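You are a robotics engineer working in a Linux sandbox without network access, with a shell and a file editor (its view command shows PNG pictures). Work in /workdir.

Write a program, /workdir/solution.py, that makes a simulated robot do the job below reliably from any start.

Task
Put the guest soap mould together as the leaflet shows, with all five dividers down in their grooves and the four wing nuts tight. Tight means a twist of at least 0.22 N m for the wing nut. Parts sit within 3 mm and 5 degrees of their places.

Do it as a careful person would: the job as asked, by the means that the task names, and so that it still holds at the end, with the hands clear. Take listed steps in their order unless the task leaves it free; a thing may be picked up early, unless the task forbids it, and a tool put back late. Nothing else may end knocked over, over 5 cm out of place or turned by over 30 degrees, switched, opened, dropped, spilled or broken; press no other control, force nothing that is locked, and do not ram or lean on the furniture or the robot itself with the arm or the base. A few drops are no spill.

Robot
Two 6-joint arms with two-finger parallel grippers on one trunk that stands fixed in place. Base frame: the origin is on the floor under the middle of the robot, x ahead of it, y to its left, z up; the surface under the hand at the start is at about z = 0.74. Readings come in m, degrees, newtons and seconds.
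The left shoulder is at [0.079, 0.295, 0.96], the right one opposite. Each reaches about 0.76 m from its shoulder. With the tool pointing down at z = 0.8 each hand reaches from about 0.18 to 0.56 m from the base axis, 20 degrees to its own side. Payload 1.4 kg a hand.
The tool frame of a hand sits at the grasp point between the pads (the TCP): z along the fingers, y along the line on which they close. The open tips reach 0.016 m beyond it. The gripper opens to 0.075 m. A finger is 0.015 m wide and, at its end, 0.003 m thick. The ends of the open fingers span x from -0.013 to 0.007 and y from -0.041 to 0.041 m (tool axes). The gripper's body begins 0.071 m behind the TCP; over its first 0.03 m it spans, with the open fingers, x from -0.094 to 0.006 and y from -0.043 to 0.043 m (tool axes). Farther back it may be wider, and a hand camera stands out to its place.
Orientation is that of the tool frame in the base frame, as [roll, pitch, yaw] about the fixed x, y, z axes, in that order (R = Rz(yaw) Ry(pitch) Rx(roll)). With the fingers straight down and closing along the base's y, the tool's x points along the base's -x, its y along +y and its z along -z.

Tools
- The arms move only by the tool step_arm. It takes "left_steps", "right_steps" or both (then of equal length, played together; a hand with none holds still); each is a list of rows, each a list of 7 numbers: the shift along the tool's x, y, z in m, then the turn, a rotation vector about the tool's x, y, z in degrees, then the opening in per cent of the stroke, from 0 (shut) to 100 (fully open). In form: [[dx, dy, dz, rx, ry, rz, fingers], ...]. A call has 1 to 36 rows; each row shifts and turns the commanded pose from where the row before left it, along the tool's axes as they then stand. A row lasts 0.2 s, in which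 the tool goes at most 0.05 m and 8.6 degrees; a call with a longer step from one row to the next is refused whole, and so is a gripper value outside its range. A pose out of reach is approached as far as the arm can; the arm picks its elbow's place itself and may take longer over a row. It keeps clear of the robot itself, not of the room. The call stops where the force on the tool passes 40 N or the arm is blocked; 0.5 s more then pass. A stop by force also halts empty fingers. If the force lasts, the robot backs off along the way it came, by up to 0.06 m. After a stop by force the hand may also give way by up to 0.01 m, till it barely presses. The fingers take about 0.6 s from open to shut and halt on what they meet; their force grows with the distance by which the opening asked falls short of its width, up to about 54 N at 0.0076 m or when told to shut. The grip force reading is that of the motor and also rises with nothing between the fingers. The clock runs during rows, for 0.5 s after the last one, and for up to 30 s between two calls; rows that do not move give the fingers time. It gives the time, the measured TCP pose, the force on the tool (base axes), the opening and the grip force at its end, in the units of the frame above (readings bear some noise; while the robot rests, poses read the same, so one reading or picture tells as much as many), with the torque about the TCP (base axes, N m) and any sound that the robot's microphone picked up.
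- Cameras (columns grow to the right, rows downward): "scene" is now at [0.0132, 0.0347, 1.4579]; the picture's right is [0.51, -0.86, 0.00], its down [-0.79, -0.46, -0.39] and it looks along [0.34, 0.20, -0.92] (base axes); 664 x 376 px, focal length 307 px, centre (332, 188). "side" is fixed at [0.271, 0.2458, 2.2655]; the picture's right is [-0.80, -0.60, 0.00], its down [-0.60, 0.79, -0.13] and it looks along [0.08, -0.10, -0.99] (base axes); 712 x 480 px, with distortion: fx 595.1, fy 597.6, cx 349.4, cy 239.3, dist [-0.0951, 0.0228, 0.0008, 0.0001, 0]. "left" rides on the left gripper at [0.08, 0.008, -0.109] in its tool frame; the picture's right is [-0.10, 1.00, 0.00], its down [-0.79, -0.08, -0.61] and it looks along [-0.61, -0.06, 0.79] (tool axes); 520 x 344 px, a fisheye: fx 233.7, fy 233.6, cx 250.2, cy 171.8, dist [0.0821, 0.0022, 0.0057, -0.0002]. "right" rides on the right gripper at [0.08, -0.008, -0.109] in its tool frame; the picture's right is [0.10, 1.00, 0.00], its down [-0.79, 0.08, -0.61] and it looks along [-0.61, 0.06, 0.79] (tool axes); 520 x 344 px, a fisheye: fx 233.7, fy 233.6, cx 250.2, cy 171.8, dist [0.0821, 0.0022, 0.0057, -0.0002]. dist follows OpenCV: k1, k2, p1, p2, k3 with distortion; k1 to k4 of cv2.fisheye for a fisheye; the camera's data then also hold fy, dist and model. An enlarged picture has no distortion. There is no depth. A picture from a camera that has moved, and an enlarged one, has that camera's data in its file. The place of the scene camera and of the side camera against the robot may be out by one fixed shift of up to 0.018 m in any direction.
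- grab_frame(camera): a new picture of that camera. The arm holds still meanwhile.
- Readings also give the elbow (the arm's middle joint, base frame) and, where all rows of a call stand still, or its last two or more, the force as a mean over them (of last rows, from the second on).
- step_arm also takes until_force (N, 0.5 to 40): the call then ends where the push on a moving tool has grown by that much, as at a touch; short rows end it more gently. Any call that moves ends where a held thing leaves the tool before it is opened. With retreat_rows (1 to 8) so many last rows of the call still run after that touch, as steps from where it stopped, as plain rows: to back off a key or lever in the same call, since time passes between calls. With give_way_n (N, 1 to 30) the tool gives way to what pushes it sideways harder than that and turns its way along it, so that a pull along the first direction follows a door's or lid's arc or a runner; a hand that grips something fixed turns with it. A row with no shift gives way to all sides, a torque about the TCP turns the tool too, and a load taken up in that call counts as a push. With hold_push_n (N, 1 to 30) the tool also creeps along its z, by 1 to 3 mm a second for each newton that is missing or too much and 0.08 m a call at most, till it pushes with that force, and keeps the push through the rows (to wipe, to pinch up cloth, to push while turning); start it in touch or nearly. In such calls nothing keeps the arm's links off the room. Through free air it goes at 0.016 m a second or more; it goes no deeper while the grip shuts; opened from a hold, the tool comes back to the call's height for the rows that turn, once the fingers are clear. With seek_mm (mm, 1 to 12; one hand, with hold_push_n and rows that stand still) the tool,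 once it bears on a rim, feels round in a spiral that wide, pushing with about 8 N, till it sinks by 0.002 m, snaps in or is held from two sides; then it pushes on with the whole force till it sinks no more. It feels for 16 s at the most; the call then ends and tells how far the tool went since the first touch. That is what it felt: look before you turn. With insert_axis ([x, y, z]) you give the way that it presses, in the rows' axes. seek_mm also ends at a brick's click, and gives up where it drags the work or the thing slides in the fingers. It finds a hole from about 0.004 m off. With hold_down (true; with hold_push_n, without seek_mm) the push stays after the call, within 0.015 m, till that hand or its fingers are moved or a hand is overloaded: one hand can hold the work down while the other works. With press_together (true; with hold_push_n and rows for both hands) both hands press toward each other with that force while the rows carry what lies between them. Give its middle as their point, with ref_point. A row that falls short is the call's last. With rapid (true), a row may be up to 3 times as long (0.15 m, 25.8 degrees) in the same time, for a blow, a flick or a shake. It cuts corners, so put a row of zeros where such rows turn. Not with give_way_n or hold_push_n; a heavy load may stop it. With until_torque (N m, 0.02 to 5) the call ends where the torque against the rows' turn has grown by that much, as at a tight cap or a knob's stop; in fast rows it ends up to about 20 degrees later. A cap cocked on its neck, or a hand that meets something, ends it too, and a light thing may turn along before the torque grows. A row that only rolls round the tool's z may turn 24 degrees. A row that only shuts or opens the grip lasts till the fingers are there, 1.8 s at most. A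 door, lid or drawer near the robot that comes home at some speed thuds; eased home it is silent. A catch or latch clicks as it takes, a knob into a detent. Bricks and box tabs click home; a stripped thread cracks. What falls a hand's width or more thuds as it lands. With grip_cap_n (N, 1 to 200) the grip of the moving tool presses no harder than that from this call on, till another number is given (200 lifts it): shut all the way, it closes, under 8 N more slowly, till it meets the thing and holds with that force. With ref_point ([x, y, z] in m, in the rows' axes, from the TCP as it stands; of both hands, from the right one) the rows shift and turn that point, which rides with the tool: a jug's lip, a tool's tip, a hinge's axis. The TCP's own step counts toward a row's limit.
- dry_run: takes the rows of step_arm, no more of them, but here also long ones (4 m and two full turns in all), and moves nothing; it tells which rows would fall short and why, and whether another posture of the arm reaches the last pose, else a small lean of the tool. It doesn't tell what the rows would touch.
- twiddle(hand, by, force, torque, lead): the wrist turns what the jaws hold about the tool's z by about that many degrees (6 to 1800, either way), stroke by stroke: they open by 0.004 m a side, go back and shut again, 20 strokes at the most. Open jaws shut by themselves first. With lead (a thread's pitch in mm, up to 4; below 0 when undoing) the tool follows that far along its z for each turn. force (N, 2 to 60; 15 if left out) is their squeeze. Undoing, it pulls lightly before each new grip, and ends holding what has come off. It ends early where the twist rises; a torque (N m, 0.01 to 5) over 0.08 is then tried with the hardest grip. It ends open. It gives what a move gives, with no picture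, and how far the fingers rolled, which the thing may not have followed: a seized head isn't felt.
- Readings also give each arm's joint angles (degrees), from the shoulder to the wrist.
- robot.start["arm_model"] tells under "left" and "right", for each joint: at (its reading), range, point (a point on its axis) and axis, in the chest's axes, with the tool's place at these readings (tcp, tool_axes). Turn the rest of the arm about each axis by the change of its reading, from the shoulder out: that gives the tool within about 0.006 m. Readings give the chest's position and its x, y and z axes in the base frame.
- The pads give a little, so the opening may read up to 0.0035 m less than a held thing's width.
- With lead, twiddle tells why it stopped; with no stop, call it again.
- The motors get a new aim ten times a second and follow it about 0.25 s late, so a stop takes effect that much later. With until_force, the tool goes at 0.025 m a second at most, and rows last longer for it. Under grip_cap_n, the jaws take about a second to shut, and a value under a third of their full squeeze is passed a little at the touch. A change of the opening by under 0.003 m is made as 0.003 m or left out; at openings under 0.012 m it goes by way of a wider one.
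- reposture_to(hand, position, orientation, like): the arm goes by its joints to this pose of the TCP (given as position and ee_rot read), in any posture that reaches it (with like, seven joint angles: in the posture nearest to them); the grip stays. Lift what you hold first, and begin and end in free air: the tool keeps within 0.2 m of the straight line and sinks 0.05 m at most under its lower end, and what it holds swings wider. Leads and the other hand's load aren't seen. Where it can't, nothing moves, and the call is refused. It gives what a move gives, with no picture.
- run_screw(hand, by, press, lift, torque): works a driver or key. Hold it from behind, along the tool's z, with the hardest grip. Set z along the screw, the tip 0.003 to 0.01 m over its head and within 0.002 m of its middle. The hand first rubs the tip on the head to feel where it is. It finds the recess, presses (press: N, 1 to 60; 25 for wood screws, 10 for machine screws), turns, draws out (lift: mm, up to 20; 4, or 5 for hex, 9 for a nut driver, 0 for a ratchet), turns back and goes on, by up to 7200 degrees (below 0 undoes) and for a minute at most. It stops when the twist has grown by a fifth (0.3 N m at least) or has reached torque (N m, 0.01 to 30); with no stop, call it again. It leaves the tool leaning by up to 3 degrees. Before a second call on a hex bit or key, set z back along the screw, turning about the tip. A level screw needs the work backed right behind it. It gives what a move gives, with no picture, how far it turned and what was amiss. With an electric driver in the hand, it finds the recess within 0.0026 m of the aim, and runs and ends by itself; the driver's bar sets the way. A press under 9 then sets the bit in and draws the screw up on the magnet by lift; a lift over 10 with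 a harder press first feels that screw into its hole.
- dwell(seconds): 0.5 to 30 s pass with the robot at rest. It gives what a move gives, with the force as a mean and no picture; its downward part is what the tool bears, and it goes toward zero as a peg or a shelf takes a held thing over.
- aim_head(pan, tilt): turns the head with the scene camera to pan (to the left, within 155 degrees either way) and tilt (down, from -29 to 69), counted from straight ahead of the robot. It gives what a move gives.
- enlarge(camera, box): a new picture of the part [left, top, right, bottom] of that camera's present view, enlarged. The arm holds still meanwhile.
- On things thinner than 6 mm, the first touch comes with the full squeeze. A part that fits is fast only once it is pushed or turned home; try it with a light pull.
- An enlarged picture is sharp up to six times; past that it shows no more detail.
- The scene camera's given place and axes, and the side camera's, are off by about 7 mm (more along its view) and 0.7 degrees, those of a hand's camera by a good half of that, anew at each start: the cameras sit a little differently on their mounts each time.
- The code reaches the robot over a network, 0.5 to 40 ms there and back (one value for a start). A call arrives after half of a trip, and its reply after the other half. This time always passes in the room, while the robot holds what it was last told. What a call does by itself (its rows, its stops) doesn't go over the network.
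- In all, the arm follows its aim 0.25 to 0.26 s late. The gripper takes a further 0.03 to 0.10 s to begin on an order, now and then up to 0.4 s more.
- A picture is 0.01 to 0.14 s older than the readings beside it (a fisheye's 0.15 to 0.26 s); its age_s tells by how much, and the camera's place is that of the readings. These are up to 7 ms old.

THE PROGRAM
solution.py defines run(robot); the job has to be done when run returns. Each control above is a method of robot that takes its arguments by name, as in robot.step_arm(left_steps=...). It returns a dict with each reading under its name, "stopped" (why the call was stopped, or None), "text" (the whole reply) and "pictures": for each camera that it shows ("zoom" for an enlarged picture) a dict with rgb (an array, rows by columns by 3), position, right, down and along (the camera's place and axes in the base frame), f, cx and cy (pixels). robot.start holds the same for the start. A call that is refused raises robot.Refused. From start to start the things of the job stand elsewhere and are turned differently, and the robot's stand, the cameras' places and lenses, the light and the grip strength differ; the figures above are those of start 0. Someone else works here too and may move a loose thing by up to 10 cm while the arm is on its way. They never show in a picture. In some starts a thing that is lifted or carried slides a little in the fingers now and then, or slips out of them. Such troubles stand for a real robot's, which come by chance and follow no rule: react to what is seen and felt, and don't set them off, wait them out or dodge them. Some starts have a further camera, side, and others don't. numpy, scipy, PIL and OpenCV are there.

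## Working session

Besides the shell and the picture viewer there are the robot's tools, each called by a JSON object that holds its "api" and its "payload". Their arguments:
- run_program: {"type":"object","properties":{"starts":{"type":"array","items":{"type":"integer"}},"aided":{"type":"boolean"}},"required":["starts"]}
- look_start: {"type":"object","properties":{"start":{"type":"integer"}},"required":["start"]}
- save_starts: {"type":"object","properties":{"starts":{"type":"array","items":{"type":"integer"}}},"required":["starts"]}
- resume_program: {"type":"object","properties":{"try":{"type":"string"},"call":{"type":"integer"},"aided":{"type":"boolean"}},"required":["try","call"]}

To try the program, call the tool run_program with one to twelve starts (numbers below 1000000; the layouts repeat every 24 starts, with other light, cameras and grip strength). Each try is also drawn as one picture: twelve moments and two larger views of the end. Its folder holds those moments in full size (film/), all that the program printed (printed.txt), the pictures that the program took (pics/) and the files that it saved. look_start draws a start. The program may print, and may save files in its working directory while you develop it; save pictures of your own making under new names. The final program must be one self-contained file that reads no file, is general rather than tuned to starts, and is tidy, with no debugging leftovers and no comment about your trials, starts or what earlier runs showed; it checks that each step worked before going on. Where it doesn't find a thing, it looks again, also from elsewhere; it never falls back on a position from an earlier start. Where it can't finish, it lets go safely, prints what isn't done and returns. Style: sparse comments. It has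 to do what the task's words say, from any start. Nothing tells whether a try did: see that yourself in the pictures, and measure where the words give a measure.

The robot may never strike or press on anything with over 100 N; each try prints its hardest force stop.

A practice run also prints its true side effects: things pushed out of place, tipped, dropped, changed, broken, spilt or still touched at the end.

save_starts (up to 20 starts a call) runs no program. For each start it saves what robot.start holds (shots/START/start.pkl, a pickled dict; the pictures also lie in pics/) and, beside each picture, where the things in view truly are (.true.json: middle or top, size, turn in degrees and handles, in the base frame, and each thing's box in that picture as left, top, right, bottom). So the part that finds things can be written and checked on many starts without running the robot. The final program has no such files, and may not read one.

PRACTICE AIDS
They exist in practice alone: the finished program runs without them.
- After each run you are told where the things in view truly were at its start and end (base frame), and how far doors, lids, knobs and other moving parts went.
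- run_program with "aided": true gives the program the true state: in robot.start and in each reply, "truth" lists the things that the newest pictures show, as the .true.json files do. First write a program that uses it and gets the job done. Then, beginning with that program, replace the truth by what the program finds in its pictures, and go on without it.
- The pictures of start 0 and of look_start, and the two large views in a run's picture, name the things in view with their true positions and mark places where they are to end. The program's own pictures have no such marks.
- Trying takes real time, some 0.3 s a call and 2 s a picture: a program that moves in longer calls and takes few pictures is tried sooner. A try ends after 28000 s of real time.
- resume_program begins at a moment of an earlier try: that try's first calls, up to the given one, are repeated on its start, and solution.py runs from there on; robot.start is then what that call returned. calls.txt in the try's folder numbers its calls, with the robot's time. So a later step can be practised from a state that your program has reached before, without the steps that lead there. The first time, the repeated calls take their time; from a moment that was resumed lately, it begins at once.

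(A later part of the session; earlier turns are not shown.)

```bash
cd /workdir; for s in 96 106 107; do echo == $s; grep -E "MOVE|INJECT|TROUBLE|SLID|ledge|aside|placed|TRUE|END|now |took (yellow|blue)|reference" runs/039_start$s/log.txt | cut -c1-170 | awk '/MOVE (yellow)/{f=1} f||/aside|TROUBLE/' ; done
```

```text
== 96
 557  157   aside 57 scores 0.70 0.25
 605  184   aside 53 scores 0.79 0.26
 664  210   aside 57 scores 0.78 0.25
 727  234   aside 56 scores 0.78 0.41
 730  234 MOVE yellow>1 r c0.1 dx14 l-10
 752  243 took yellow [-1.   -0.    1.39  0.    0.14  0.  ] width 0.0023 54.1
 755  245   reference [ 0.14 -0.   -0.01  0.06 -0.51  0.01]
 773  250   SLID [  0.87  -0.   -17.16  -0.   -10.     0.  ]
 774  250   TRUE-model yellow before [0.3 0.2 1.5 0.6 1.4 5.  4.6] after [0.6 0.3 1.9 0.4 2.3 5.  4.1]
 783  253   on ledge [ 0.16 -0.1  -0.2  -0.11 -0.05 -0.45] [0.4 0.6 2.3]
 787  255 took yellow [-1.29  0.    0.74  0.   -0.05  0.  ] width 0.0023 54.4
 789  257   reference [-0.12  0.03  0.    0.03  0.93 -0.05]
 800  262   SLID [  2.92  -0.   -18.11  -0.   -10.     0.  ]
 801  262   TRUE-model yellow before [ 0.1 -0.1  1.6  3.7 -0.5  3.   4.5] after [-0.   0.1  1.9  3.9 -0.1  3.   4.4]
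 839  275   aside 54 scores 0.67 0.39
 840  275   placed yellow [-0.49 -1.32 -0.4   0.33 -0.25  0.22] [-0.79 -0.01] 0.89/79 across 0.76/71
 840  275   TRUE-placed [-0.2  0.1  1.2  1.5  0.9  0.   0.3]
 841  275 MOVE yellow>0 l c0.6 dx26 l-18
 863  284 took yellow [ 1.23 -0.    0.41  0.    0.08  0.  ] width 0.0023 54.1
 865  286   reference [-0.66  0.   -0.   -0.03 -0.13  0.11]
 878  291   TRUE-model yellow before [ 0.2  0.   0.1  0.5 -0.2  4.   4. ] after [ 0.   0.1  0.2 -0.8  1.2  4.   3.1]
 911  303   aside 54 scores 0.66 0.34
 912  303   placed yellow [-0.04 -0.1   0.23  0.05  0.37 -0.1 ] [ 0.79 -0.34] 0.93/119 across 0.72/72
 912  303   TRUE-placed [ 1.6 -0.   0.6  1.1  0.1  0.   0.2]
 913  303 MOVE blue>1 r c1.3 dx0 l-18
 931  312 took blue [-0.01  0.   -0.94 -0.   -0.07  0.  ] width 0.002 54.3
 933  314   reference [ 1.14  0.04 -0.01 -0.06 -1.15  0.13]
 945  319   TRUE-model blue before [-0.9 -0.7  0.4 -0.3  1.1  6.   5.4] after [-1.3 -0.7  1.4  0.9  1.9  6.   5.6]
1003  330   TRUE-model blue before [-1.3  0.2  1.9  0.9  1.8  6.   5.1] after [-1.5  0.2  2.4  1.2  2.5  6.   5. ]
1011  333   on ledge [-0.53 -1.07  0.54 -0.03  0.14 -0.11] [0.1 0.6 1.8]
1014  335 took blue [ 1.51 -0.   -0.91 -0.    0.11  0.  ] width 0.002 54.3
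1016  337   reference [-0.81 -0.01 -0.02 -0.16 -0.63  0.09]
1026  342   TRUE-model blue before [-1.  -0.5  0.9 -0.2  1.8  6.   5.1] after [-1.3 -0.4  1.9  1.1  2.5  6.   5.4]
1080  353   TRUE-model blue before [-0.9  0.3  1.7  1.8  1.3  5.   5.4] after [-1.2  0.3  2.1  1.7  2.3  5.   4.8]
1088  356   on ledge [ 0.61  1.23  1.17 -0.02  0.08  0.05] [ 0.3  0.2 -0.4]
1091  358 took blue [ 2.43  0.    0.91 -0.   -0.06 -0.  ] width 0.002 53.4
1093  360   reference [-0.63  0.07 -0.02  0.01 -0.92  0.05]
1104  365   TRUE-model blue before [-0.5  0.3  0.3 -0.6  1.   6.   5.3] after [-0.7  0.3  0.9  0.2  1.4  6.   5.4]
1152  377   TRUE-model blue before [-1.  -0.2  1.1 -0.5  1.5  6.   4.6] after [-1.4 -0.2  2.1  0.9  2.1  6.   5. ]
1159  380   on ledge [-0.51 -0.27 -1.01 -0.04 -0.02 -0.05] [-0.1 -0.6  0.3]
1162  382 took blue [ 2.03 -0.    0.6   0.   -0.02 -0.  ] width 0.002 53.7
1164  384   reference [-0.21  0.07 -0.02  0.04 -0.97  0.04]
1173  389   TRUE-model blue before [-0.7 -0.3  0.6 -1.   0.9  7.   5.6] after [-0.9 -0.3  1.3 -0.1  1.4  7.   5.8]
1233  407   aside 53 scores 0.76 0.36
1234  407   placed blue [-0.13 -0.13 -0.71 -0.06  0.39  0.18] [-0.26 -1.16] 0.69/51 across 0.25/10
1234  407   TRUE-placed [0.6 0.1 1.5 1.9 0.7 0.  0.5]
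1235  407 MOVE blue>0 r c1.6 dx0 l-18
1249  415 took blue [ 0.23 -0.    0.77 -0.   -0.    0.  ] width 0.002 54.0
1251  417   reference [ 0.98  0.08 -0.02  0.13 -1.26  0.  ]
1267  422   TRUE-model blue before [-0.4 -0.1  2.   1.2  1.9  6.   5.2] after [-0.6 -0.2  2.5  1.9  2.3  6.   5.4]
1312  434   aside 57 scores 0.79 0.33
1313  434   placed blue [-0.18  0.09 -0.53 -0.28  0.78  0.  ] [ 0.37 -1.44] 0.61/50 across 0.30/14
1313  434   TRUE-placed [ 0.8 -0.5  1.3  2.4  0.3  0.   0.9]
1314  434 MOVE blue>2 r c2.5 dx-7 l-26
1326  442 took blue [ 0.59 -0.    1.25 -0.    0.06  0.  ] width 0.0023 54.2
1329  444   reference [-1.76  0.11 -0.03  0.01 -0.05  0.06]
1353  449   TRUE-model blue before [ 0.  -0.9  0.3  1.7  0.4  5.   5.2] after [-0.4 -1.   1.1  1.3  2.4  5.   4.2]
1416  464   aside 53 scores 0.78 0.26
1418  464   placed blue [ 0.03 -0.33 -0.26 -0.11  0.6  -0.09] [ 0.43 -0.95] 0.71/51 across 0.39/14
1418  464   TRUE-placed [ 1.  -0.3  1.1  2.   0.5  0.   0.6]
1418  464 END {'bar': 2, 'nut': 4}
== 106
 398   84 TROUBLE the wing nut is not where it was
 758  230   aside 52 scores 0.77 0.34
 814  257   aside 56 scores 0.84 0.37
 871  282   aside 54 scores 0.73 0.26
 958  325   aside 57 scores 0.76 0.22
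 959  325 MOVE yellow>1 r c0.2 dx14 l-18
 982  334 took yellow [ 0.04 -0.    0.98 -0.   -0.08  0.  ] width 0.0021 60.5
 984  336   reference [-0.08  0.09 -0.01  0.21 -0.8   0.13]
1001  341   TRUE-model yellow before [-0.8  0.1 -0.6 -1.4  0.3  5.   4.6] after [-0.8  0.1 -0.4 -1.2  0.4  5.   4.6]
1020  344 INJECT misseat
1028  346    now [ 2.79  4.92 -1.2  45.96 23.97]
1035  351   aside 56 scores 0.14 0.43
1036  351   placed yellow [ -0.15   0.    26.07   0.91 -18.13   0.38] [-1.47 53.62] 0.76/99 across 0.44/40
1036  351   TRUE-placed [ 7.3  3.  -5.6  2.5 -8.6 14.  18.2]
1037  351 MOVE yellow>0 l c0.0 dx14 l-10
1060  360 took yellow [-0.57  0.    0.19  0.    0.08  0.  ] width 0.0022 59.5
1061  362   reference [ 3.18 -0.23  0.01 -0.07 -0.51 -0.26]
1075  367   TRUE-model yellow before [-0.9  1.1 -2.8  2.6 -8.2  1.   4.1] after [-1.9  1.1 -2.7  0.2 -5.7  1.   2.4]
1085  370   on ledge [-0.28 -0.78  7.08 -0.26 -0.13  0.11] [ 0.1 -1.1  6. ]
1088  372 took yellow [-4.42  0.   -0.54 -0.   -0.06  0.  ] width 0.0022 60.1
1090  374   reference [-1.29  0.02  0.   -0.14 -0.31  0.04]
1102  379   TRUE-model yellow before [-0.2  0.2  0.2  1.7 -0.3  4.   4.1] after [-0.1  0.2  0.3  1.4  0.2  4.   3.9]
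1137  391   aside 55 scores 0.52 0.38
1138  391   placed yellow [-0.38 -0.07 -0.2   0.37  0.77  0.58] [ 0.99 -1.38] 0.90/95 across 0.49/49
1138  391   TRUE-placed [-0.9 -0.4  1.   2.5 -0.5  0.   0.9]
1139  391 MOVE yellow>1 r c0.2 dx14 l-18
1159  400 took yellow [ 0.14  0.    0.55 -0.    0.12 -0.  ] width 0.0022 59.9
1161  402   reference [ 0.52  0.18  0.    0.02 -0.2   0.16]
1175  407   TRUE-model yellow before [-1.3 -0.4  1.4  1.6  1.3  5.   4.6] after [-1.2 -0.4  1.4  1.4  1.6  5.   4.4]
1207  419   aside 55 scores 0.69 0.37
1208  419   placed yellow [ 0.27 -0.51  0.36  0.37  0.17  0.5 ] [0.62 0.1 ] 0.92/132 across 0.72/76
1208  419   TRUE-placed [ 0.7  0.4  0.4  1.  -0.2  0.   0.5]
1209  419 MOVE blue>1 r c1.2 dx0 l-10
1221  427 took blue [ 0.04 -0.    0.91  0.    0.1   0.  ] width 0.002 59.5
1223  429   reference [-0.68  0.08  0.    0.07 -0.39  0.1 ]
1239  434   TRUE-model blue before [ 0.2 -0.8  0.6 -0.1  0.2  6.   5.4] after [ 0.1 -0.8  0.6  0.   0.1  6.   5.5]
1269  438 INJECT misseat
1277  440    now [-0.48 -0.49 -0.43 14.04 25.41]
1284  445   aside 54 scores 0.84 0.39
1286  445   placed blue [-0.09  0.35 -0.28 -0.07  0.08 -0.24] [-0.18 -0.38] 0.67/50 across 0.29/10
1286  445   TRUE-placed [ 0.1 -0.5  1.1  1.4  0.6  0.   0.2]
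1286  445 MOVE blue>0 r c1.4 dx0 l-18
1298  453 took blue [ 0.04 -0.    0.85 -0.   -0.12  0.  ] width 0.002 59.7
1300  455   reference [-0.22 -0.02 -0.    0.09 -0.84  0.06]
1315  460   TRUE-model blue before [-0.8 -0.9 -0.2 -0.7  0.4  6.   5.5] after [-0.9 -0.9 -0.2 -0.6  0.4  6.   5.6]
1365  472   aside 55 scores 0.79 0.30
1367  472   placed blue [ 0.31  0.47 -0.74 -0.41  0.3   0.04] [-0.39 -1.1 ] 0.70/50 across 0.26/10
1367  472   TRUE-placed [ 0.5 -0.5  1.5  2.2  0.9  0.   0.7]
1367  472 MOVE blue>2 r c2.3 dx44 l-26
1381  480 took blue [ 0.55 -0.    2.17  0.   -0.09  0.  ] width 0.0021 60.7
1383  482   reference [ 0.35  0.02 -0.   -0.26  0.03 -0.03]
1400  487   TRUE-model blue before [-2.7 -0.9  2.   2.8  1.   5.   5.6] after [-2.8 -0.9  2.   2.8  1.1  5.   5.5]
1453  498   TRUE-model blue before [-2.9 -0.9  2.3  3.1  1.3  5.   5.4] after [-2.9 -0.9  2.3  3.1  1.3  5.   5.5]
1461  501   on ledge [ 1.02  0.34  1.48  0.26 -0.15 -0.19] [-0.3 -0.4  0. ]
1463  503 took blue [-0.55  0.   -0.99 -0.   -0.26  0.  ] width 0.002 60.1
1466  505   reference [-0.22  0.02 -0.   -0.02 -0.14  0.04]
1476  510   TRUE-model blue before [-1.6 -0.6  0.4 -0.2  0.4  5.   5.3] after [-1.6 -0.6  0.4 -0.2  0.5  5.   5.3]
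1523  524   aside 54 scores 0.82 0.31
1524  524   placed blue [ 0.39  0.06  1.   -0.04  0.25  0.27] [1.29 0.72] 0.78/39 across 0.32/7
1524  524   TRUE-placed [ 0.5  0.2 -0.2  0.5 -0.7  0.   0.4]
1524  524 END {'bar': 2, 'nut': 4}
== 107
 687  211   aside 53 scores 0.75 0.33
 733  237   aside 56 scores 0.67 0.26
 792  262   aside 55 scores 0.68 0.17
 858  288   aside 56 scores 0.73 0.35
 860  288 MOVE yellow>1 r c0.0 dx14 l-10
 881  298 took yellow [-0.19  0.    1.73 -0.    8.33 -0.  ] width 0.0022 60.0
 883  300   reference [-1.   -0.04 -0.01  0.09 -0.3   0.01]
 885  301 INJECT offset 0 8 [ 0.64  0.9   1.21  0.06  8.38 -0.16]
 895  305   SLID [ 1.04  0.   -5.53  0.   -2.   -0.  ]
 896  305   TRUE-model yellow before [ 3.1  0.7  1.   2.7 -0.3  4.   4.5] after [4.  0.8 1.1 0.9 1.7 4.  3.3]
 904  308   on ledge [-0.03 -1.18 10.66 -0.71 -0.03  0.07] [0.  0.7 8.1]
 907  310 took yellow [ -3.29  -0.   -10.99   0.     0.17  -0.  ] width 0.0019 60.1
 909  312   reference [3.96 0.06 0.   0.12 0.5  0.04]
 918  317   TRUE-model yellow before [ 0.1  0.6  0.4  1.8 -0.   3.   4.1] after [0.  0.6 0.3 1.3 0.3 3.  3.8]
 953  330   aside 53 scores 0.61 0.39
 955  330   placed yellow [-0.83 -0.56 -0.01  0.62 -0.05 -0.05] [-0.09  0.06] 0.86/106 across 0.61/71
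 955  330   TRUE-placed [1.3 0.2 0.8 1.  0.5 0.  0.7]
 955  330 MOVE yellow>0 r c0.2 dx14 l-18
 970  339 took yellow [ 0.15 -0.   -6.42 -0.   -4.88  0.  ] width 0.0019 60.3
 972  341   reference [-0.19  0.04  0.   -0.17 -0.53  0.15]
 975  342 INJECT offset 10 -5 [-1.17 -0.98 -7.65 -0.11 -4.93  0.13]
 987  346   SLID [-3.04 -0.   -7.08  0.    4.   -0.  ]
 987  346   TRUE-model yellow before [ -0.6  -1.   -8.4 -14.8  -0.8   9.    4.1] after [  2.6  -0.7  -8.  -12.2  -3.2   9.    5.8]
 998  349   on ledge [ 8.19 -3.16 10.86 -1.01 -2.07  0.33] [-0.8  0.9  2.3]
1002  351 took yellow [-0.87  0.   -5.22  0.   -1.56 -0.  ] width 0.0022 60.2
1004  353   reference [ 3.04  0.01  0.   -0.12 -0.27 -0.01]
1016  358   TRUE-model yellow before [-0.5 -0.1  2.   1.5  1.8  4.   4. ] after [-0.6 -0.1  2.1  1.2  2.1  4.   3.8]
1054  371   aside 54 scores 0.59 0.38
1055  371   placed yellow [ 0.25 -0.86  0.02 -0.18  0.29 -0.04] [ 0.47 -0.43] 0.90/116 across 0.68/76
1055  371   TRUE-placed [ 2.  -0.8  0.8  1.6  0.2  0.   0.3]
1056  371 MOVE blue>1 r c1.1 dx0 l-10
1071  380 took blue [ 0.72 -0.    0.75 -0.   -8.82  0.  ] width 0.0019 60.5
1072  382   reference [ 1.43  0.12  0.01 -0.1  -1.    0.23]
1075  383 INJECT offset 3 -9 [-1.12 -0.41 -2.02 -0.06 -8.96  0.19]
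1087  387   SLID [-9.53 -0.   -3.   -0.   10.   -0.  ]
1088  387   TRUE-model blue before [ -4.    0.1   0.1 -10.    9.8  15.    5.6] after [ 0.7  0.   0.  -6.   4.6 15.   9.8]
1096  390   on ledge [-0.03  1.1   2.21  0.27 -0.24  0.07] [ 0.8 -0.2  2.9]
1100  392 took blue [-3.05  0.    0.53 -0.   -0.04 -0.  ] width 0.0019 60.0
1102  394   reference [-2.12 -0.01 -0.    0.12  0.29  0.04]
1113  399   TRUE-model blue before [0.4 0.3 1.4 1.5 0.9 5.  5.4] after [0.5 0.3 1.4 1.3 1.1 5.  5.1]
1159  412   aside 55 scores 0.72 0.32
1161  412   placed blue [ 0.35  0.97 -0.71 -0.33  0.46  0.53] [-0.18 -1.25] 0.53/46 across 0.17/9
1161  412   TRUE-placed [ 0.5 -0.   1.5  2.3  0.5  0.   0.7]
1161  412 MOVE blue>0 r c1.3 dx0 l-18
1174  422 took blue [ 1.46 -0.    2.55  0.    0.18  0.  ] width 0.0022 59.7
1176  424   reference [ 0.4   0.1   0.01 -0.28 -1.02  0.15]
1178  425 INJECT offset 0 0 [-0.02 -0.27 -0.01  0.01  0.    0.02]
1190  429   TRUE-model blue before [-0.5 -0.5  2.5  2.1  2.9  6.   5.6] after [-0.5 -0.5  2.5  2.2  2.9  6.   5.7]
1236  443   aside 53 scores 0.73 0.27
1238  443   placed blue [-0.26  0.4   0.72 -0.03 -0.23  0.1 ] [0.45 0.99] 0.53/46 across 0.22/9
1238  443   TRUE-placed [ 1.4  0.5  0.1  0.5 -0.3  0.   0.3]
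1238  443 MOVE blue>2 r c2.4 dx0 l-26
1253  452 took blue [-4.23 -0.   -6.24 -0.    4.61  0.  ] width 0.0019 60.4
1255  454   reference [-0.84 -0.11  0.01 -0.25 -1.29  0.1 ]
1257  455 INJECT offset 7.399999999999999 5 [-4.21 -0.07 -7.5  -0.21  4.85  0.15]
1272  459   SLID [ 2.7   0.   -8.87 -0.   -4.   -0.  ]
1273  459   TRUE-model blue before [  2.6   0.7  -7.   -2.5 -12.5   1.    5.5] after [ 4.1  1.  -6.5 -6.1 -7.7  1.   1.8]
1282  462   on ledge [ 0.33  0.5   6.49  0.13 -0.04 -0.07] [-0.1 -1.3  3.7]
1286  464 took blue [-4.84  0.   -5.75 -0.   -0.04  0.  ] width 0.0019 59.5
1288  466   reference [ 2.9  -0.13  0.01 -0.12 -1.33  0.07]
1299  471   TRUE-model blue before [ 0.9  0.2  0.4 -1.1  1.   7.   5.5] after [ 0.9  0.1  0.4 -1.   1.   7.   5.6]
1364  487   aside 54 scores 0.73 0.23
1367  487   placed blue [-0.13  0.01  1.1   0.06  0.01  0.  ] [1.11 1.09] 0.56/45 across 0.21/8
1367  487   TRUE-placed [ 1.2  0.7 -0.3  0.1 -0.4  0.   0.2]
1367  487 END {'bar': 2, 'nut': 4}
```

```bash
cd /workdir && for s in 104; do echo == $s; grep -E "MOVE|INJECT|TROUBLE|SLID|ledge|aside|placed|TRUE|END|now |took (yellow|blue)|reference|sound|STOCK" runs/039_start$s/log.txt | cut -c1-170 | awk '/MOVE (yellow)/{f=1} f||/aside|TROUBLE/' | head -110; done
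```

```text
== 104
 740  225   aside 50 scores 0.72 0.35
 840  272   aside 53 scores 0.77 0.33
 898  297   aside 55 scores 0.73 0.23
 969  327   aside 54 scores 0.52 0.30
1141  386   aside 54 scores 0.63 0.24
1204  412   aside 53 scores 0.74 0.22
1206  412 MOVE yellow>1 r c0.3 dx14 l-18
1219  421 took yellow [ 0.69  0.   -5.2  -0.    6.81  0.  ] width 0.0019 49.6
1221  423   reference [ 2.24 -0.05  0.01  0.1   1.1   0.06]
1223  424 INJECT offset 8 6 [ 1.09  0.83 -5.44 -0.11  6.88  0.  ]
1229  425   ! step_arm stopped in row 12 (right hand): the held thing left the tool; the commanded pose is now the measured one
1229  425 TROUBLE the long divider slipped out
1282  438 STOCK ['yellow'] [('bar', [0.394, -0.326]), ('bar', [0.38, -0.221]), ('nut', [0.417, -0.273]), ('nut', [0.333, 0.184]), ('nut', [0.344, -0.275]), ('nut', [0.469
1350  449 STOCK ['yellow'] [('bar', [0.394, -0.326]), ('bar', [0.38, -0.221]), ('nut', [0.333, 0.184]), ('nut', [0.417, -0.274]), ('nut', [0.343, -0.276]), ('nut', [0.47,
1499  460 STOCK ['yellow'] [('bar', [0.394, -0.326]), ('bar', [0.38, -0.221]), ('nut', [0.417, -0.274]), ('nut', [0.333, 0.185]), ('nut', [0.345, -0.275]), ('nut', [0.469
1556  471 STOCK ['yellow'] [('bar', [0.394, -0.326]), ('bar', [0.38, -0.221]), ('nut', [0.333, 0.184]), ('nut', [0.417, -0.273]), ('nut', [0.345, -0.275]), ('nut', [0.47,
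1557  471 MOVE yellow>0 r c1.1 dx26 l-26
1583  481 took yellow [-3.48  0.   -0.55 -0.   -9.07  0.  ] width 0.0022 50.1
1585  483   reference [-2.57  0.11  0.   -0.02 -0.18  0.27]
1587  484 INJECT offset 0 -8 [-5.41  2.76 -3.13 -0.34 -9.36  0.71]
1598  488   SLID [ -7.94   0.   -25.11   0.    22.     0.  ]
1599  488   TRUE-model yellow before [  5.6   0.4  -1.4 -14.3   9.6  13.    4.9] after [  2.6   0.5  -1.7 -11.7   6.8  13.    6.7]
1607  491   on ledge [ 5.57 -5.64  7.76 -0.88 -1.24  0.  ] [-0.2 -0.6  2.4]
1610  493 took yellow [ 2.09 -0.   -2.51  0.   -0.68 -0.  ] width 0.0026 49.8
1612  495   reference [ 7.75 -0.05  0.01  0.08  0.7   0.4 ]
1622  500   TRUE-model yellow before [-0.1  0.1  0.8  1.9 -0.3  4.   4.5] after [-0.8  0.   0.8  1.7  0.1  4.   4.3]
1653  512   aside 55 scores 0.60 0.40
1655  512   placed yellow [0.87 0.72 1.24 0.67 0.24 0.62] [1.61 0.87] 0.90/132 across 0.64/67
1655  512   TRUE-placed [ 2.4  0.4 -0.4  0.4 -1.2  0.   0.9]
1655  512 TROUBLE a long divider is not to be had
1734  526 STOCK ['yellow'] [('bar', [0.394, -0.326]), ('bar', [0.38, -0.221]), ('nut', [0.417, -0.273]), ('nut', [0.332, 0.185]), ('nut', [0.344, -0.276]), ('nut', [0.469
1806  537 STOCK ['yellow'] [('bar', [0.394, -0.326]), ('bar', [0.38, -0.221]), ('nut', [0.417, -0.273]), ('nut', [0.332, 0.185]), ('nut', [0.344, -0.276]), ('nut', [0.469
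1885  548 STOCK ['yellow'] [('bar', [0.394, -0.326]), ('bar', [0.38, -0.221]), ('nut', [0.417, -0.274]), ('nut', [0.335, 0.186]), ('nut', [0.343, -0.276]), ('nut', [0.469
1948  559 STOCK ['yellow'] [('bar', [0.393, -0.326]), ('bar', [0.38, -0.221]), ('nut', [0.417, -0.274]), ('nut', [0.334, 0.183]), ('nut', [0.344, -0.276]), ('nut', [0.469
1964  559 TROUBLE a long divider is not to be had
2039  570 STOCK ['yellow'] [('bar', [0.394, -0.326]), ('bar', [0.38, -0.221]), ('nut', [0.417, -0.273]), ('nut', [0.334, 0.183]), ('nut', [0.343, -0.276]), ('nut', [0.468
2111  581 STOCK ['yellow'] [('bar', [0.394, -0.326]), ('bar', [0.38, -0.221]), ('nut', [0.417, -0.273]), ('nut', [0.334, 0.185]), ('nut', [0.343, -0.275]), ('nut', [0.468
2204  592 STOCK ['yellow'] [('bar', [0.393, -0.326]), ('bar', [0.38, -0.221]), ('nut', [0.416, -0.274]), ('nut', [0.335, 0.185]), ('nut', [0.344, -0.276]), ('nut', [0.468
2289  603 STOCK ['yellow'] [('bar', [0.393, -0.326]), ('bar', [0.38, -0.221]), ('nut', [0.334, 0.183]), ('nut', [0.417, -0.273]), ('nut', [0.344, -0.276]), ('nut', [0.469
2308  603 TROUBLE a long divider is not to be had
2382  614 STOCK ['yellow'] [('bar', [0.393, -0.326]), ('bar', [0.38, -0.221]), ('nut', [0.416, -0.274]), ('nut', [0.335, 0.183]), ('nut', [0.343, -0.276]), ('nut', [0.468
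2467  625 STOCK ['yellow'] [('bar', [0.393, -0.326]), ('bar', [0.38, -0.221]), ('nut', [0.416, -0.274]), ('nut', [0.334, 0.185]), ('nut', [0.343, -0.276]), ('nut', [0.468
2537  636 STOCK ['yellow'] [('bar', [0.393, -0.326]), ('bar', [0.38, -0.221]), ('nut', [0.417, -0.274]), ('nut', [0.335, 0.185]), ('nut', [0.344, -0.276]), ('nut', [0.469
2621  647 STOCK ['yellow'] [('bar', [0.393, -0.326]), ('bar', [0.38, -0.221]), ('nut', [0.416, -0.273]), ('nut', [0.334, 0.184]), ('nut', [0.344, -0.276]), ('nut', [0.468
2632  647 TROUBLE a long divider is not to be had
2701  658 STOCK ['yellow'] [('bar', [0.393, -0.326]), ('bar', [0.38, -0.221]), ('nut', [0.416, -0.273]), ('nut', [0.335, 0.183]), ('nut', [0.344, -0.276]), ('nut', [0.468
2768  669 STOCK ['yellow'] [('bar', [0.393, -0.326]), ('bar', [0.38, -0.221]), ('nut', [0.335, 0.185]), ('nut', [0.416, -0.273]), ('nut', [0.343, -0.275]), ('nut', [0.469
2846  680 STOCK ['yellow'] [('bar', [0.393, -0.326]), ('bar', [0.38, -0.221]), ('nut', [0.417, -0.273]), ('nut', [0.335, 0.185]), ('nut', [0.344, -0.275]), ('nut', [0.468
2927  691 STOCK ['yellow'] [('bar', [0.393, -0.326]), ('bar', [0.38, -0.221]), ('nut', [0.334, 0.183]), ('nut', [0.417, -0.274]), ('nut', [0.344, -0.275]), ('nut', [0.468
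2946  691 TROUBLE a long divider is not to be had
3033  702 STOCK ['yellow'] [('bar', [0.393, -0.326]), ('bar', [0.38, -0.221]), ('nut', [0.416, -0.273]), ('nut', [0.335, 0.183]), ('nut', [0.344, -0.276]), ('nut', [0.469
3098  713 STOCK ['yellow'] [('bar', [0.393, -0.326]), ('bar', [0.38, -0.221]), ('nut', [0.335, 0.184]), ('nut', [0.415, -0.274]), ('nut', [0.343, -0.275]), ('nut', [0.469
3171  724 STOCK ['yellow'] [('bar', [0.393, -0.326]), ('bar', [0.38, -0.221]), ('nut', [0.416, -0.274]), ('nut', [0.335, 0.185]), ('nut', [0.344, -0.275]), ('nut', [0.468
3250  735 STOCK ['yellow'] [('bar', [0.393, -0.326]), ('bar', [0.38, -0.221]), ('nut', [0.335, 0.183]), ('nut', [0.417, -0.274]), ('nut', [0.343, -0.275]), ('nut', [0.469
3266  735 TROUBLE a long divider is not to be had
3266  735 END {'yellow': np.int64(1), 'blue': 3, 'bar': 2, 'nut': 4}
```

```bash
cd /workdir && sed -n '/MOVE yellow>1/,/STOCK/p' runs/039_start104/log.txt | cut -c1-200 | head -30; ls runs/039_start104 runs/039_start104/film | head -120 | tr '\n' ' '; grep -n -i "truly\|divider" runs/039_start104/printed.txt | head
```

```text
1206  412 MOVE yellow>1 r c0.3 dx14 l-18
1212  415   . fit68 r [-0.3  0.1 -0.6 -0.  -0.2 -0. ] ra:0.85/53 ye:0.80/104 ye:0.97/151 bl:0.81/82 bl:0.89/110 bl:0.89/110
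1212  415   confirm yellow 0.97/151 across 0.92/83
1213  416    reach [ 1.93  1.33  2.89 -0.24  0.42  0.06] [ 1.93  1.33  2.89 -0.24  0.42  0.06] [1.9 1.5 1.2]
1215  418   . fit69 r [-0.  -0.2 -0.2  0.   0.  -0. ] ra:0.74/35 ye:0.83/84 ye:0.87/147 bl:0.79/75 bl:0.85/86 bl:0.88/103
1215  418   confirm yellow 0.87/147 across 0.77/76
1216  419    reach [-0.87 -0.22 -1.19 -0.27 -0.07  0.04] [-0.87 -0.22 -1.19 -0.27 -0.07  0.04] [ 1.  -1.1  1.4]
1219  421 took yellow [ 0.69  0.   -5.2  -0.    6.81  0.  ] width 0.0019 49.6
1221  423   reference [ 2.24 -0.05  0.01  0.1   1.1   0.06]
1223  424 INJECT offset 8 6 [ 1.09  0.83 -5.44 -0.11  6.88  0.  ]
1229  425   ! step_arm stopped in row 12 (right hand): the held thing left the tool; the commanded pose is now the measured one
1229  425 TROUBLE the long divider slipped out
1243  438   review base 0.5579937304075235
1243  438   review rack 0.07366771159874608
1282  438 STOCK ['yellow'] [('bar', [0.394, -0.326]), ('bar', [0.38, -0.221]), ('nut', [0.417, -0.273]), ('nut', [0.333, 0.184]), ('nut', [0.344, -0.275]), ('nut', [0.469, -0.267])]
runs/039_start104: calls.txt cp111.pkl cp12.pkl cp125.pkl cp139.pkl cp160.pkl cp173.pkl cp188.pkl cp225.pkl cp244.pkl cp272.pkl cp297.pkl cp327.pkl cp386.pkl cp412.pkl cp471.pkl cp512.pkl cp559.pkl cp57.pkl cp603.pkl cp647.pkl cp691.pkl cp735.pkl cp75.pkl cp89.pkl film film.png fit001.jpg fit002.jpg fit003.jpg fit004.jpg fit005.jpg fit006.jpg fit007.jpg fit008.jpg fit009.jpg fit010.jpg fit011.jpg fit012.jpg fit013.jpg fit014.jpg fit015.jpg fit016.jpg fit017.jpg fit018.jpg fit019.jpg fit020.jpg fit021.jpg fit022.jpg fit023.jpg fit024.jpg fit025.jpg fit026.jpg fit027.jpg fit028.jpg fit029.jpg fit030.jpg fit031.jpg fit032.jpg fit033.jpg fit034.jpg fit035.jpg fit036.jpg fit037.jpg fit038.jpg fit039.jpg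 fit040.jpg fit041.jpg fit042.jpg fit043.jpg fit044.jpg fit045.jpg fit046.jpg fit047.jpg fit048.jpg fit049.jpg fit050.jpg fit051.jpg fit052.jpg fit053.jpg fit054.jpg fit055.jpg fit056.jpg fit057.jpg fit058.jpg fit059.jpg fit060.jpg fit061.jpg fit062.jpg fit063.jpg fit064.jpg fit065.jpg fit066.jpg fit067.jpg fit068.jpg fit069.jpg fit070.jpg fit071.jpg fit072.jpg fit073.jpg fit074.jpg fit075.jpg log.txt pics printed.txt solution.py study009.pkl study012.pkl study019.pkl study028.pkl study035.pkl study040.pkl study043.pkl study048.pkl study053.pkl study058.pkl study059.pkl study060.pkl study065.pkl 1:Not done: 1 x long divider
2:Not done: 3 x short divider
```

```bash
cd /workdir && sed -n '/MOVE blue>1/,/MOVE blue>2/p' runs/039_start96/log.txt | grep -v "held change\|fit[0-9]" | cut -c1-150 | head -90
```

```text
 913  303 MOVE blue>1 r c1.3 dx0 l-18
 925  307   confirm blue 1.00/108 across 1.00/44
 927  308    reach [ 0.59 -1.38  0.44 -0.09 -0.13  0.02] [ 0.59 -1.38  0.44 -0.09 -0.13  0.02] [ 0.3 -0.2  0.7]
 929  310   confirm blue 1.00/150 across 0.94/62
 930  311    reach [-0.48  0.23 -2.37 -0.02 -0.07  0.01] [-0.48  0.23 -2.37 -0.02 -0.07  0.01] [0.6 0.  1.5]
 931  312 took blue [-0.01  0.   -0.94 -0.   -0.07  0.  ] width 0.002 54.3
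 933  314   reference [ 1.14  0.04 -0.01 -0.06 -1.15  0.13]
 945  319   study [0. 0. 0.] across 1.00/103
 945  319   TRUE-model blue before [-0.9 -0.7  0.4 -0.3  1.1  6.   5.4] after [-1.3 -0.7  1.4  0.9  1.9  6.   5.6]
 945  319   confirm base 0.84/692 across 0.79/120
 951  321   over slots [-11.56   0.76   0.43  49.18  68.73]
 960  322   dipped [-8.76  3.48  2.45 43.9  60.91] [0.8 0.1 7.1]
 965  323   shaken [-6.37  2.9   2.22 44.23 60.55] [-2.5 -2.5  0.7]
 980  324   lowered [ 0.82  1.98  1.52 40.6  46.81] [0.1 0.7 5.4]
 992  325   swept [ 0.48  1.85  1.96 40.95 40.63] [0.  0.8 4.1]
1003  330   study [0. 0. 0.] across 1.00/103
1003  330   TRUE-model blue before [-1.3  0.2  1.9  0.9  1.8  6.   5.1] after [-1.5  0.2  2.4  1.2  2.5  6.   5. ]
1003  330   confirm base 0.81/690 across 0.78/118
1008  332    reach [ 0.6  -0.73 -0.95  0.13  0.16  0.  ] [ 0.6  -0.73 -0.95  0.13  0.16  0.  ] [ 0.6 -1.2  0.2]
1011  333   on ledge [-0.53 -1.07  0.54 -0.03  0.14 -0.11] [0.1 0.6 1.8]
1014  335 took blue [ 1.51 -0.   -0.91 -0.    0.11  0.  ] width 0.002 54.3
1016  337   reference [-0.81 -0.01 -0.02 -0.16 -0.63  0.09]
1026  342   study [0. 0. 0.] across 0.99/101
1026  342   TRUE-model blue before [-1.  -0.5  0.9 -0.2  1.8  6.   5.1] after [-1.3 -0.4  1.9  1.1  2.5  6.   5.4]
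1026  342   confirm base 0.80/683 across 0.72/110
1032  344   over slots [-12.27  -0.27  -0.34  46.47  67.68]
1041  345   dipped [-9.94  2.43  1.75 43.11 61.95] [0.7 0.6 7.7]
1046  346   shaken [-5.93  4.01  3.54 43.35 60.43] [-0.3 -1.7  2.6]
1059  347   lowered [ 3.84  3.94  3.6  40.88 46.64] [-0.4 -0.3  4.6]
1069  348   swept [ 3.77  4.1   3.98 41.14 39.74] [0.7 1.5 3.4]
1080  353   study [0. 0. 0.] across 1.00/102
1080  353   TRUE-model blue before [-0.9  0.3  1.7  1.8  1.3  5.   5.4] after [-1.2  0.3  2.1  1.7  2.3  5.   4.8]
1080  353   confirm base 0.82/628 across 0.77/117
1085  355    reach [ 1.3   0.54  0.9   0.    0.24 -0.02] [ 1.3   0.54  0.9   0.    0.24 -0.02] [1.4 2.  0.7]
1088  356   on ledge [ 0.61  1.23  1.17 -0.02  0.08  0.05] [ 0.3  0.2 -0.4]
1091  358 took blue [ 2.43  0.    0.91 -0.   -0.06 -0.  ] width 0.002 53.4
1093  360   reference [-0.63  0.07 -0.02  0.01 -0.92  0.05]
1104  365   study [0. 0. 0.] across 0.98/99
1104  365   TRUE-model blue before [-0.5  0.3  0.3 -0.6  1.   6.   5.3] after [-0.7  0.3  0.9  0.2  1.4  6.   5.4]
1104  365   confirm base 0.84/627 across 0.75/114
1112  368   over slots [-11.96  -0.03   0.23  49.84  72.06]
1118  369   dipped [-9.52  2.56  1.79 29.   50.25] [-0.7  0.4  0.7]
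1122  370   shaken [-11.67   0.3    0.05  23.33  45.78] [ 1.2  0.5 -0.5]
1134  371   lowered [ 1.97  1.38  1.3  32.48 40.88] [2.9 2.4 4.8]
1143  372   swept [ 2.06  1.85  2.78 39.27 39.9 ] [3.2 3.  4.8]
1152  377   study [0. 0. 0.] across 1.00/102
1152  377   TRUE-model blue before [-1.  -0.2  1.1 -0.5  1.5  6.   4.6] after [-1.4 -0.2  2.1  0.9  2.1  6.   5. ]
1152  377   confirm base 0.82/657 across 0.75/114
1157  379    reach [ 1.94  0.31  1.82 -0.07  0.05 -0.11] [ 1.94  0.31  1.82 -0.07  0.05 -0.11] [-1.4 -1.7  1.4]
1159  380   on ledge [-0.51 -0.27 -1.01 -0.04 -0.02 -0.05] [-0.1 -0.6  0.3]
1162  382 took blue [ 2.03 -0.    0.6   0.   -0.02 -0.  ] width 0.002 53.7
1164  384   reference [-0.21  0.07 -0.02  0.04 -0.97  0.04]
1173  389   study [0. 0. 0.] across 1.00/101
1173  389   TRUE-model blue before [-0.7 -0.3  0.6 -1.   0.9  7.   5.6] after [-0.9 -0.3  1.3 -0.1  1.4  7.   5.8]
1173  389   confirm base 0.83/677 across 0.72/110
1182  393   over slots [-15.12  -0.8   -0.86  44.15  68.91]
1188  394   dipped [-12.89   1.08   0.75  25.66  48.79] [-0.1 -0.1  0.5]
1191  395   shaken [-12.96  -0.01  -0.48  22.99  46.96] [ 0.3 -0.2 -0.7]
1203  396   lowered [ 1.79  2.07  1.76 32.02 40.75] [0.6 1.1 4.3]
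1211  397   swept [ 2.14  0.64  0.97 30.91 31.52] [2.5 2.9 0.1]
1213  398   down [ 1.13  0.9   0.96 22.67 22.81] [ 1.2 -0.3 -0.1]
1215  399   down [ 1.32  0.7   0.75 10.93 11.12] [ 0.4  1.  -0.3]
1222  401   down [1.22 0.94 0.28 1.45 1.74] [-2.2 -1.8 -1.3]
1233  407   aside 53 scores 0.76 0.36
1234  407   placed blue [-0.13 -0.13 -0.71 -0.06  0.39  0.18] [-0.26 -1.16] 0.69/51 across 0.25/10
1234  407   TRUE-placed [0.6 0.1 1.5 1.9 0.7 0.  0.5]
1234  407 checkpoint
1235  407 MOVE blue>0 r c1.6 dx0 l-18
1242  410   confirm blue 1.00/106 across 0.95/21
1244  411    reach [-0.39  0.23 -1.99 -0.07 -0.27  0.35] [-0.39  0.23 -1.99 -0.07 -0.27  0.35] [ 1.3 -0.9  0.7]
1246  413   confirm blue 1.00/142 across 1.00/58
1248  414    reach [-0.24 -0.92 -0.66 -0.14 -0.    0.11] [-0.24 -0.92 -0.66 -0.14 -0.    0.11] [0.  0.8 0.7]
1249  415 took blue [ 0.23 -0.    0.77 -0.   -0.    0.  ] width 0.002 54.0
1251  417   reference [ 0.98  0.08 -0.02  0.13 -1.26  0.  ]
1267  422   study [0. 0. 0.] across 1.00/102
1267  422   TRUE-model blue before [-0.4 -0.1  2.   1.2  1.9  6.   5.2] after [-0.6 -0.2  2.5  1.9  2.3  6.   5.4]
1268  422   confirm base 0.80/705 across 0.82/156
1272  423   over slots [-10.43   0.16   0.01  50.    68.37]
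1279  424   dipped [-13.38  -0.54  -0.9   24.89  44.96] [-0.8  0.6 -0.2]
1293  425   lowered [ 1.76 -0.17 -0.62 20.1  27.41] [ 2.3  2.7 -1. ]
1297  426   down [ 0.78 -0.11  0.27  9.03  9.21] [ 1.6  2.9 -1. ]
1304  428   down [ 1.25  0.9   0.78 -0.51 -1.46] [ 0.2 -0.6  1.7]
1312  434   aside 57 scores 0.79 0.33
1313  434   placed blue [-0.18  0.09 -0.53 -0.28  0.78  0.  ] [ 0.37 -1.44] 0.61/50 across 0.30/14
1313  434   TRUE-placed [ 0.8 -0.5  1.3  2.4  0.3  0.   0.9]
1313  434 checkpoint
1314  434 MOVE blue>2 r c2.5 dx-7 l-26
```

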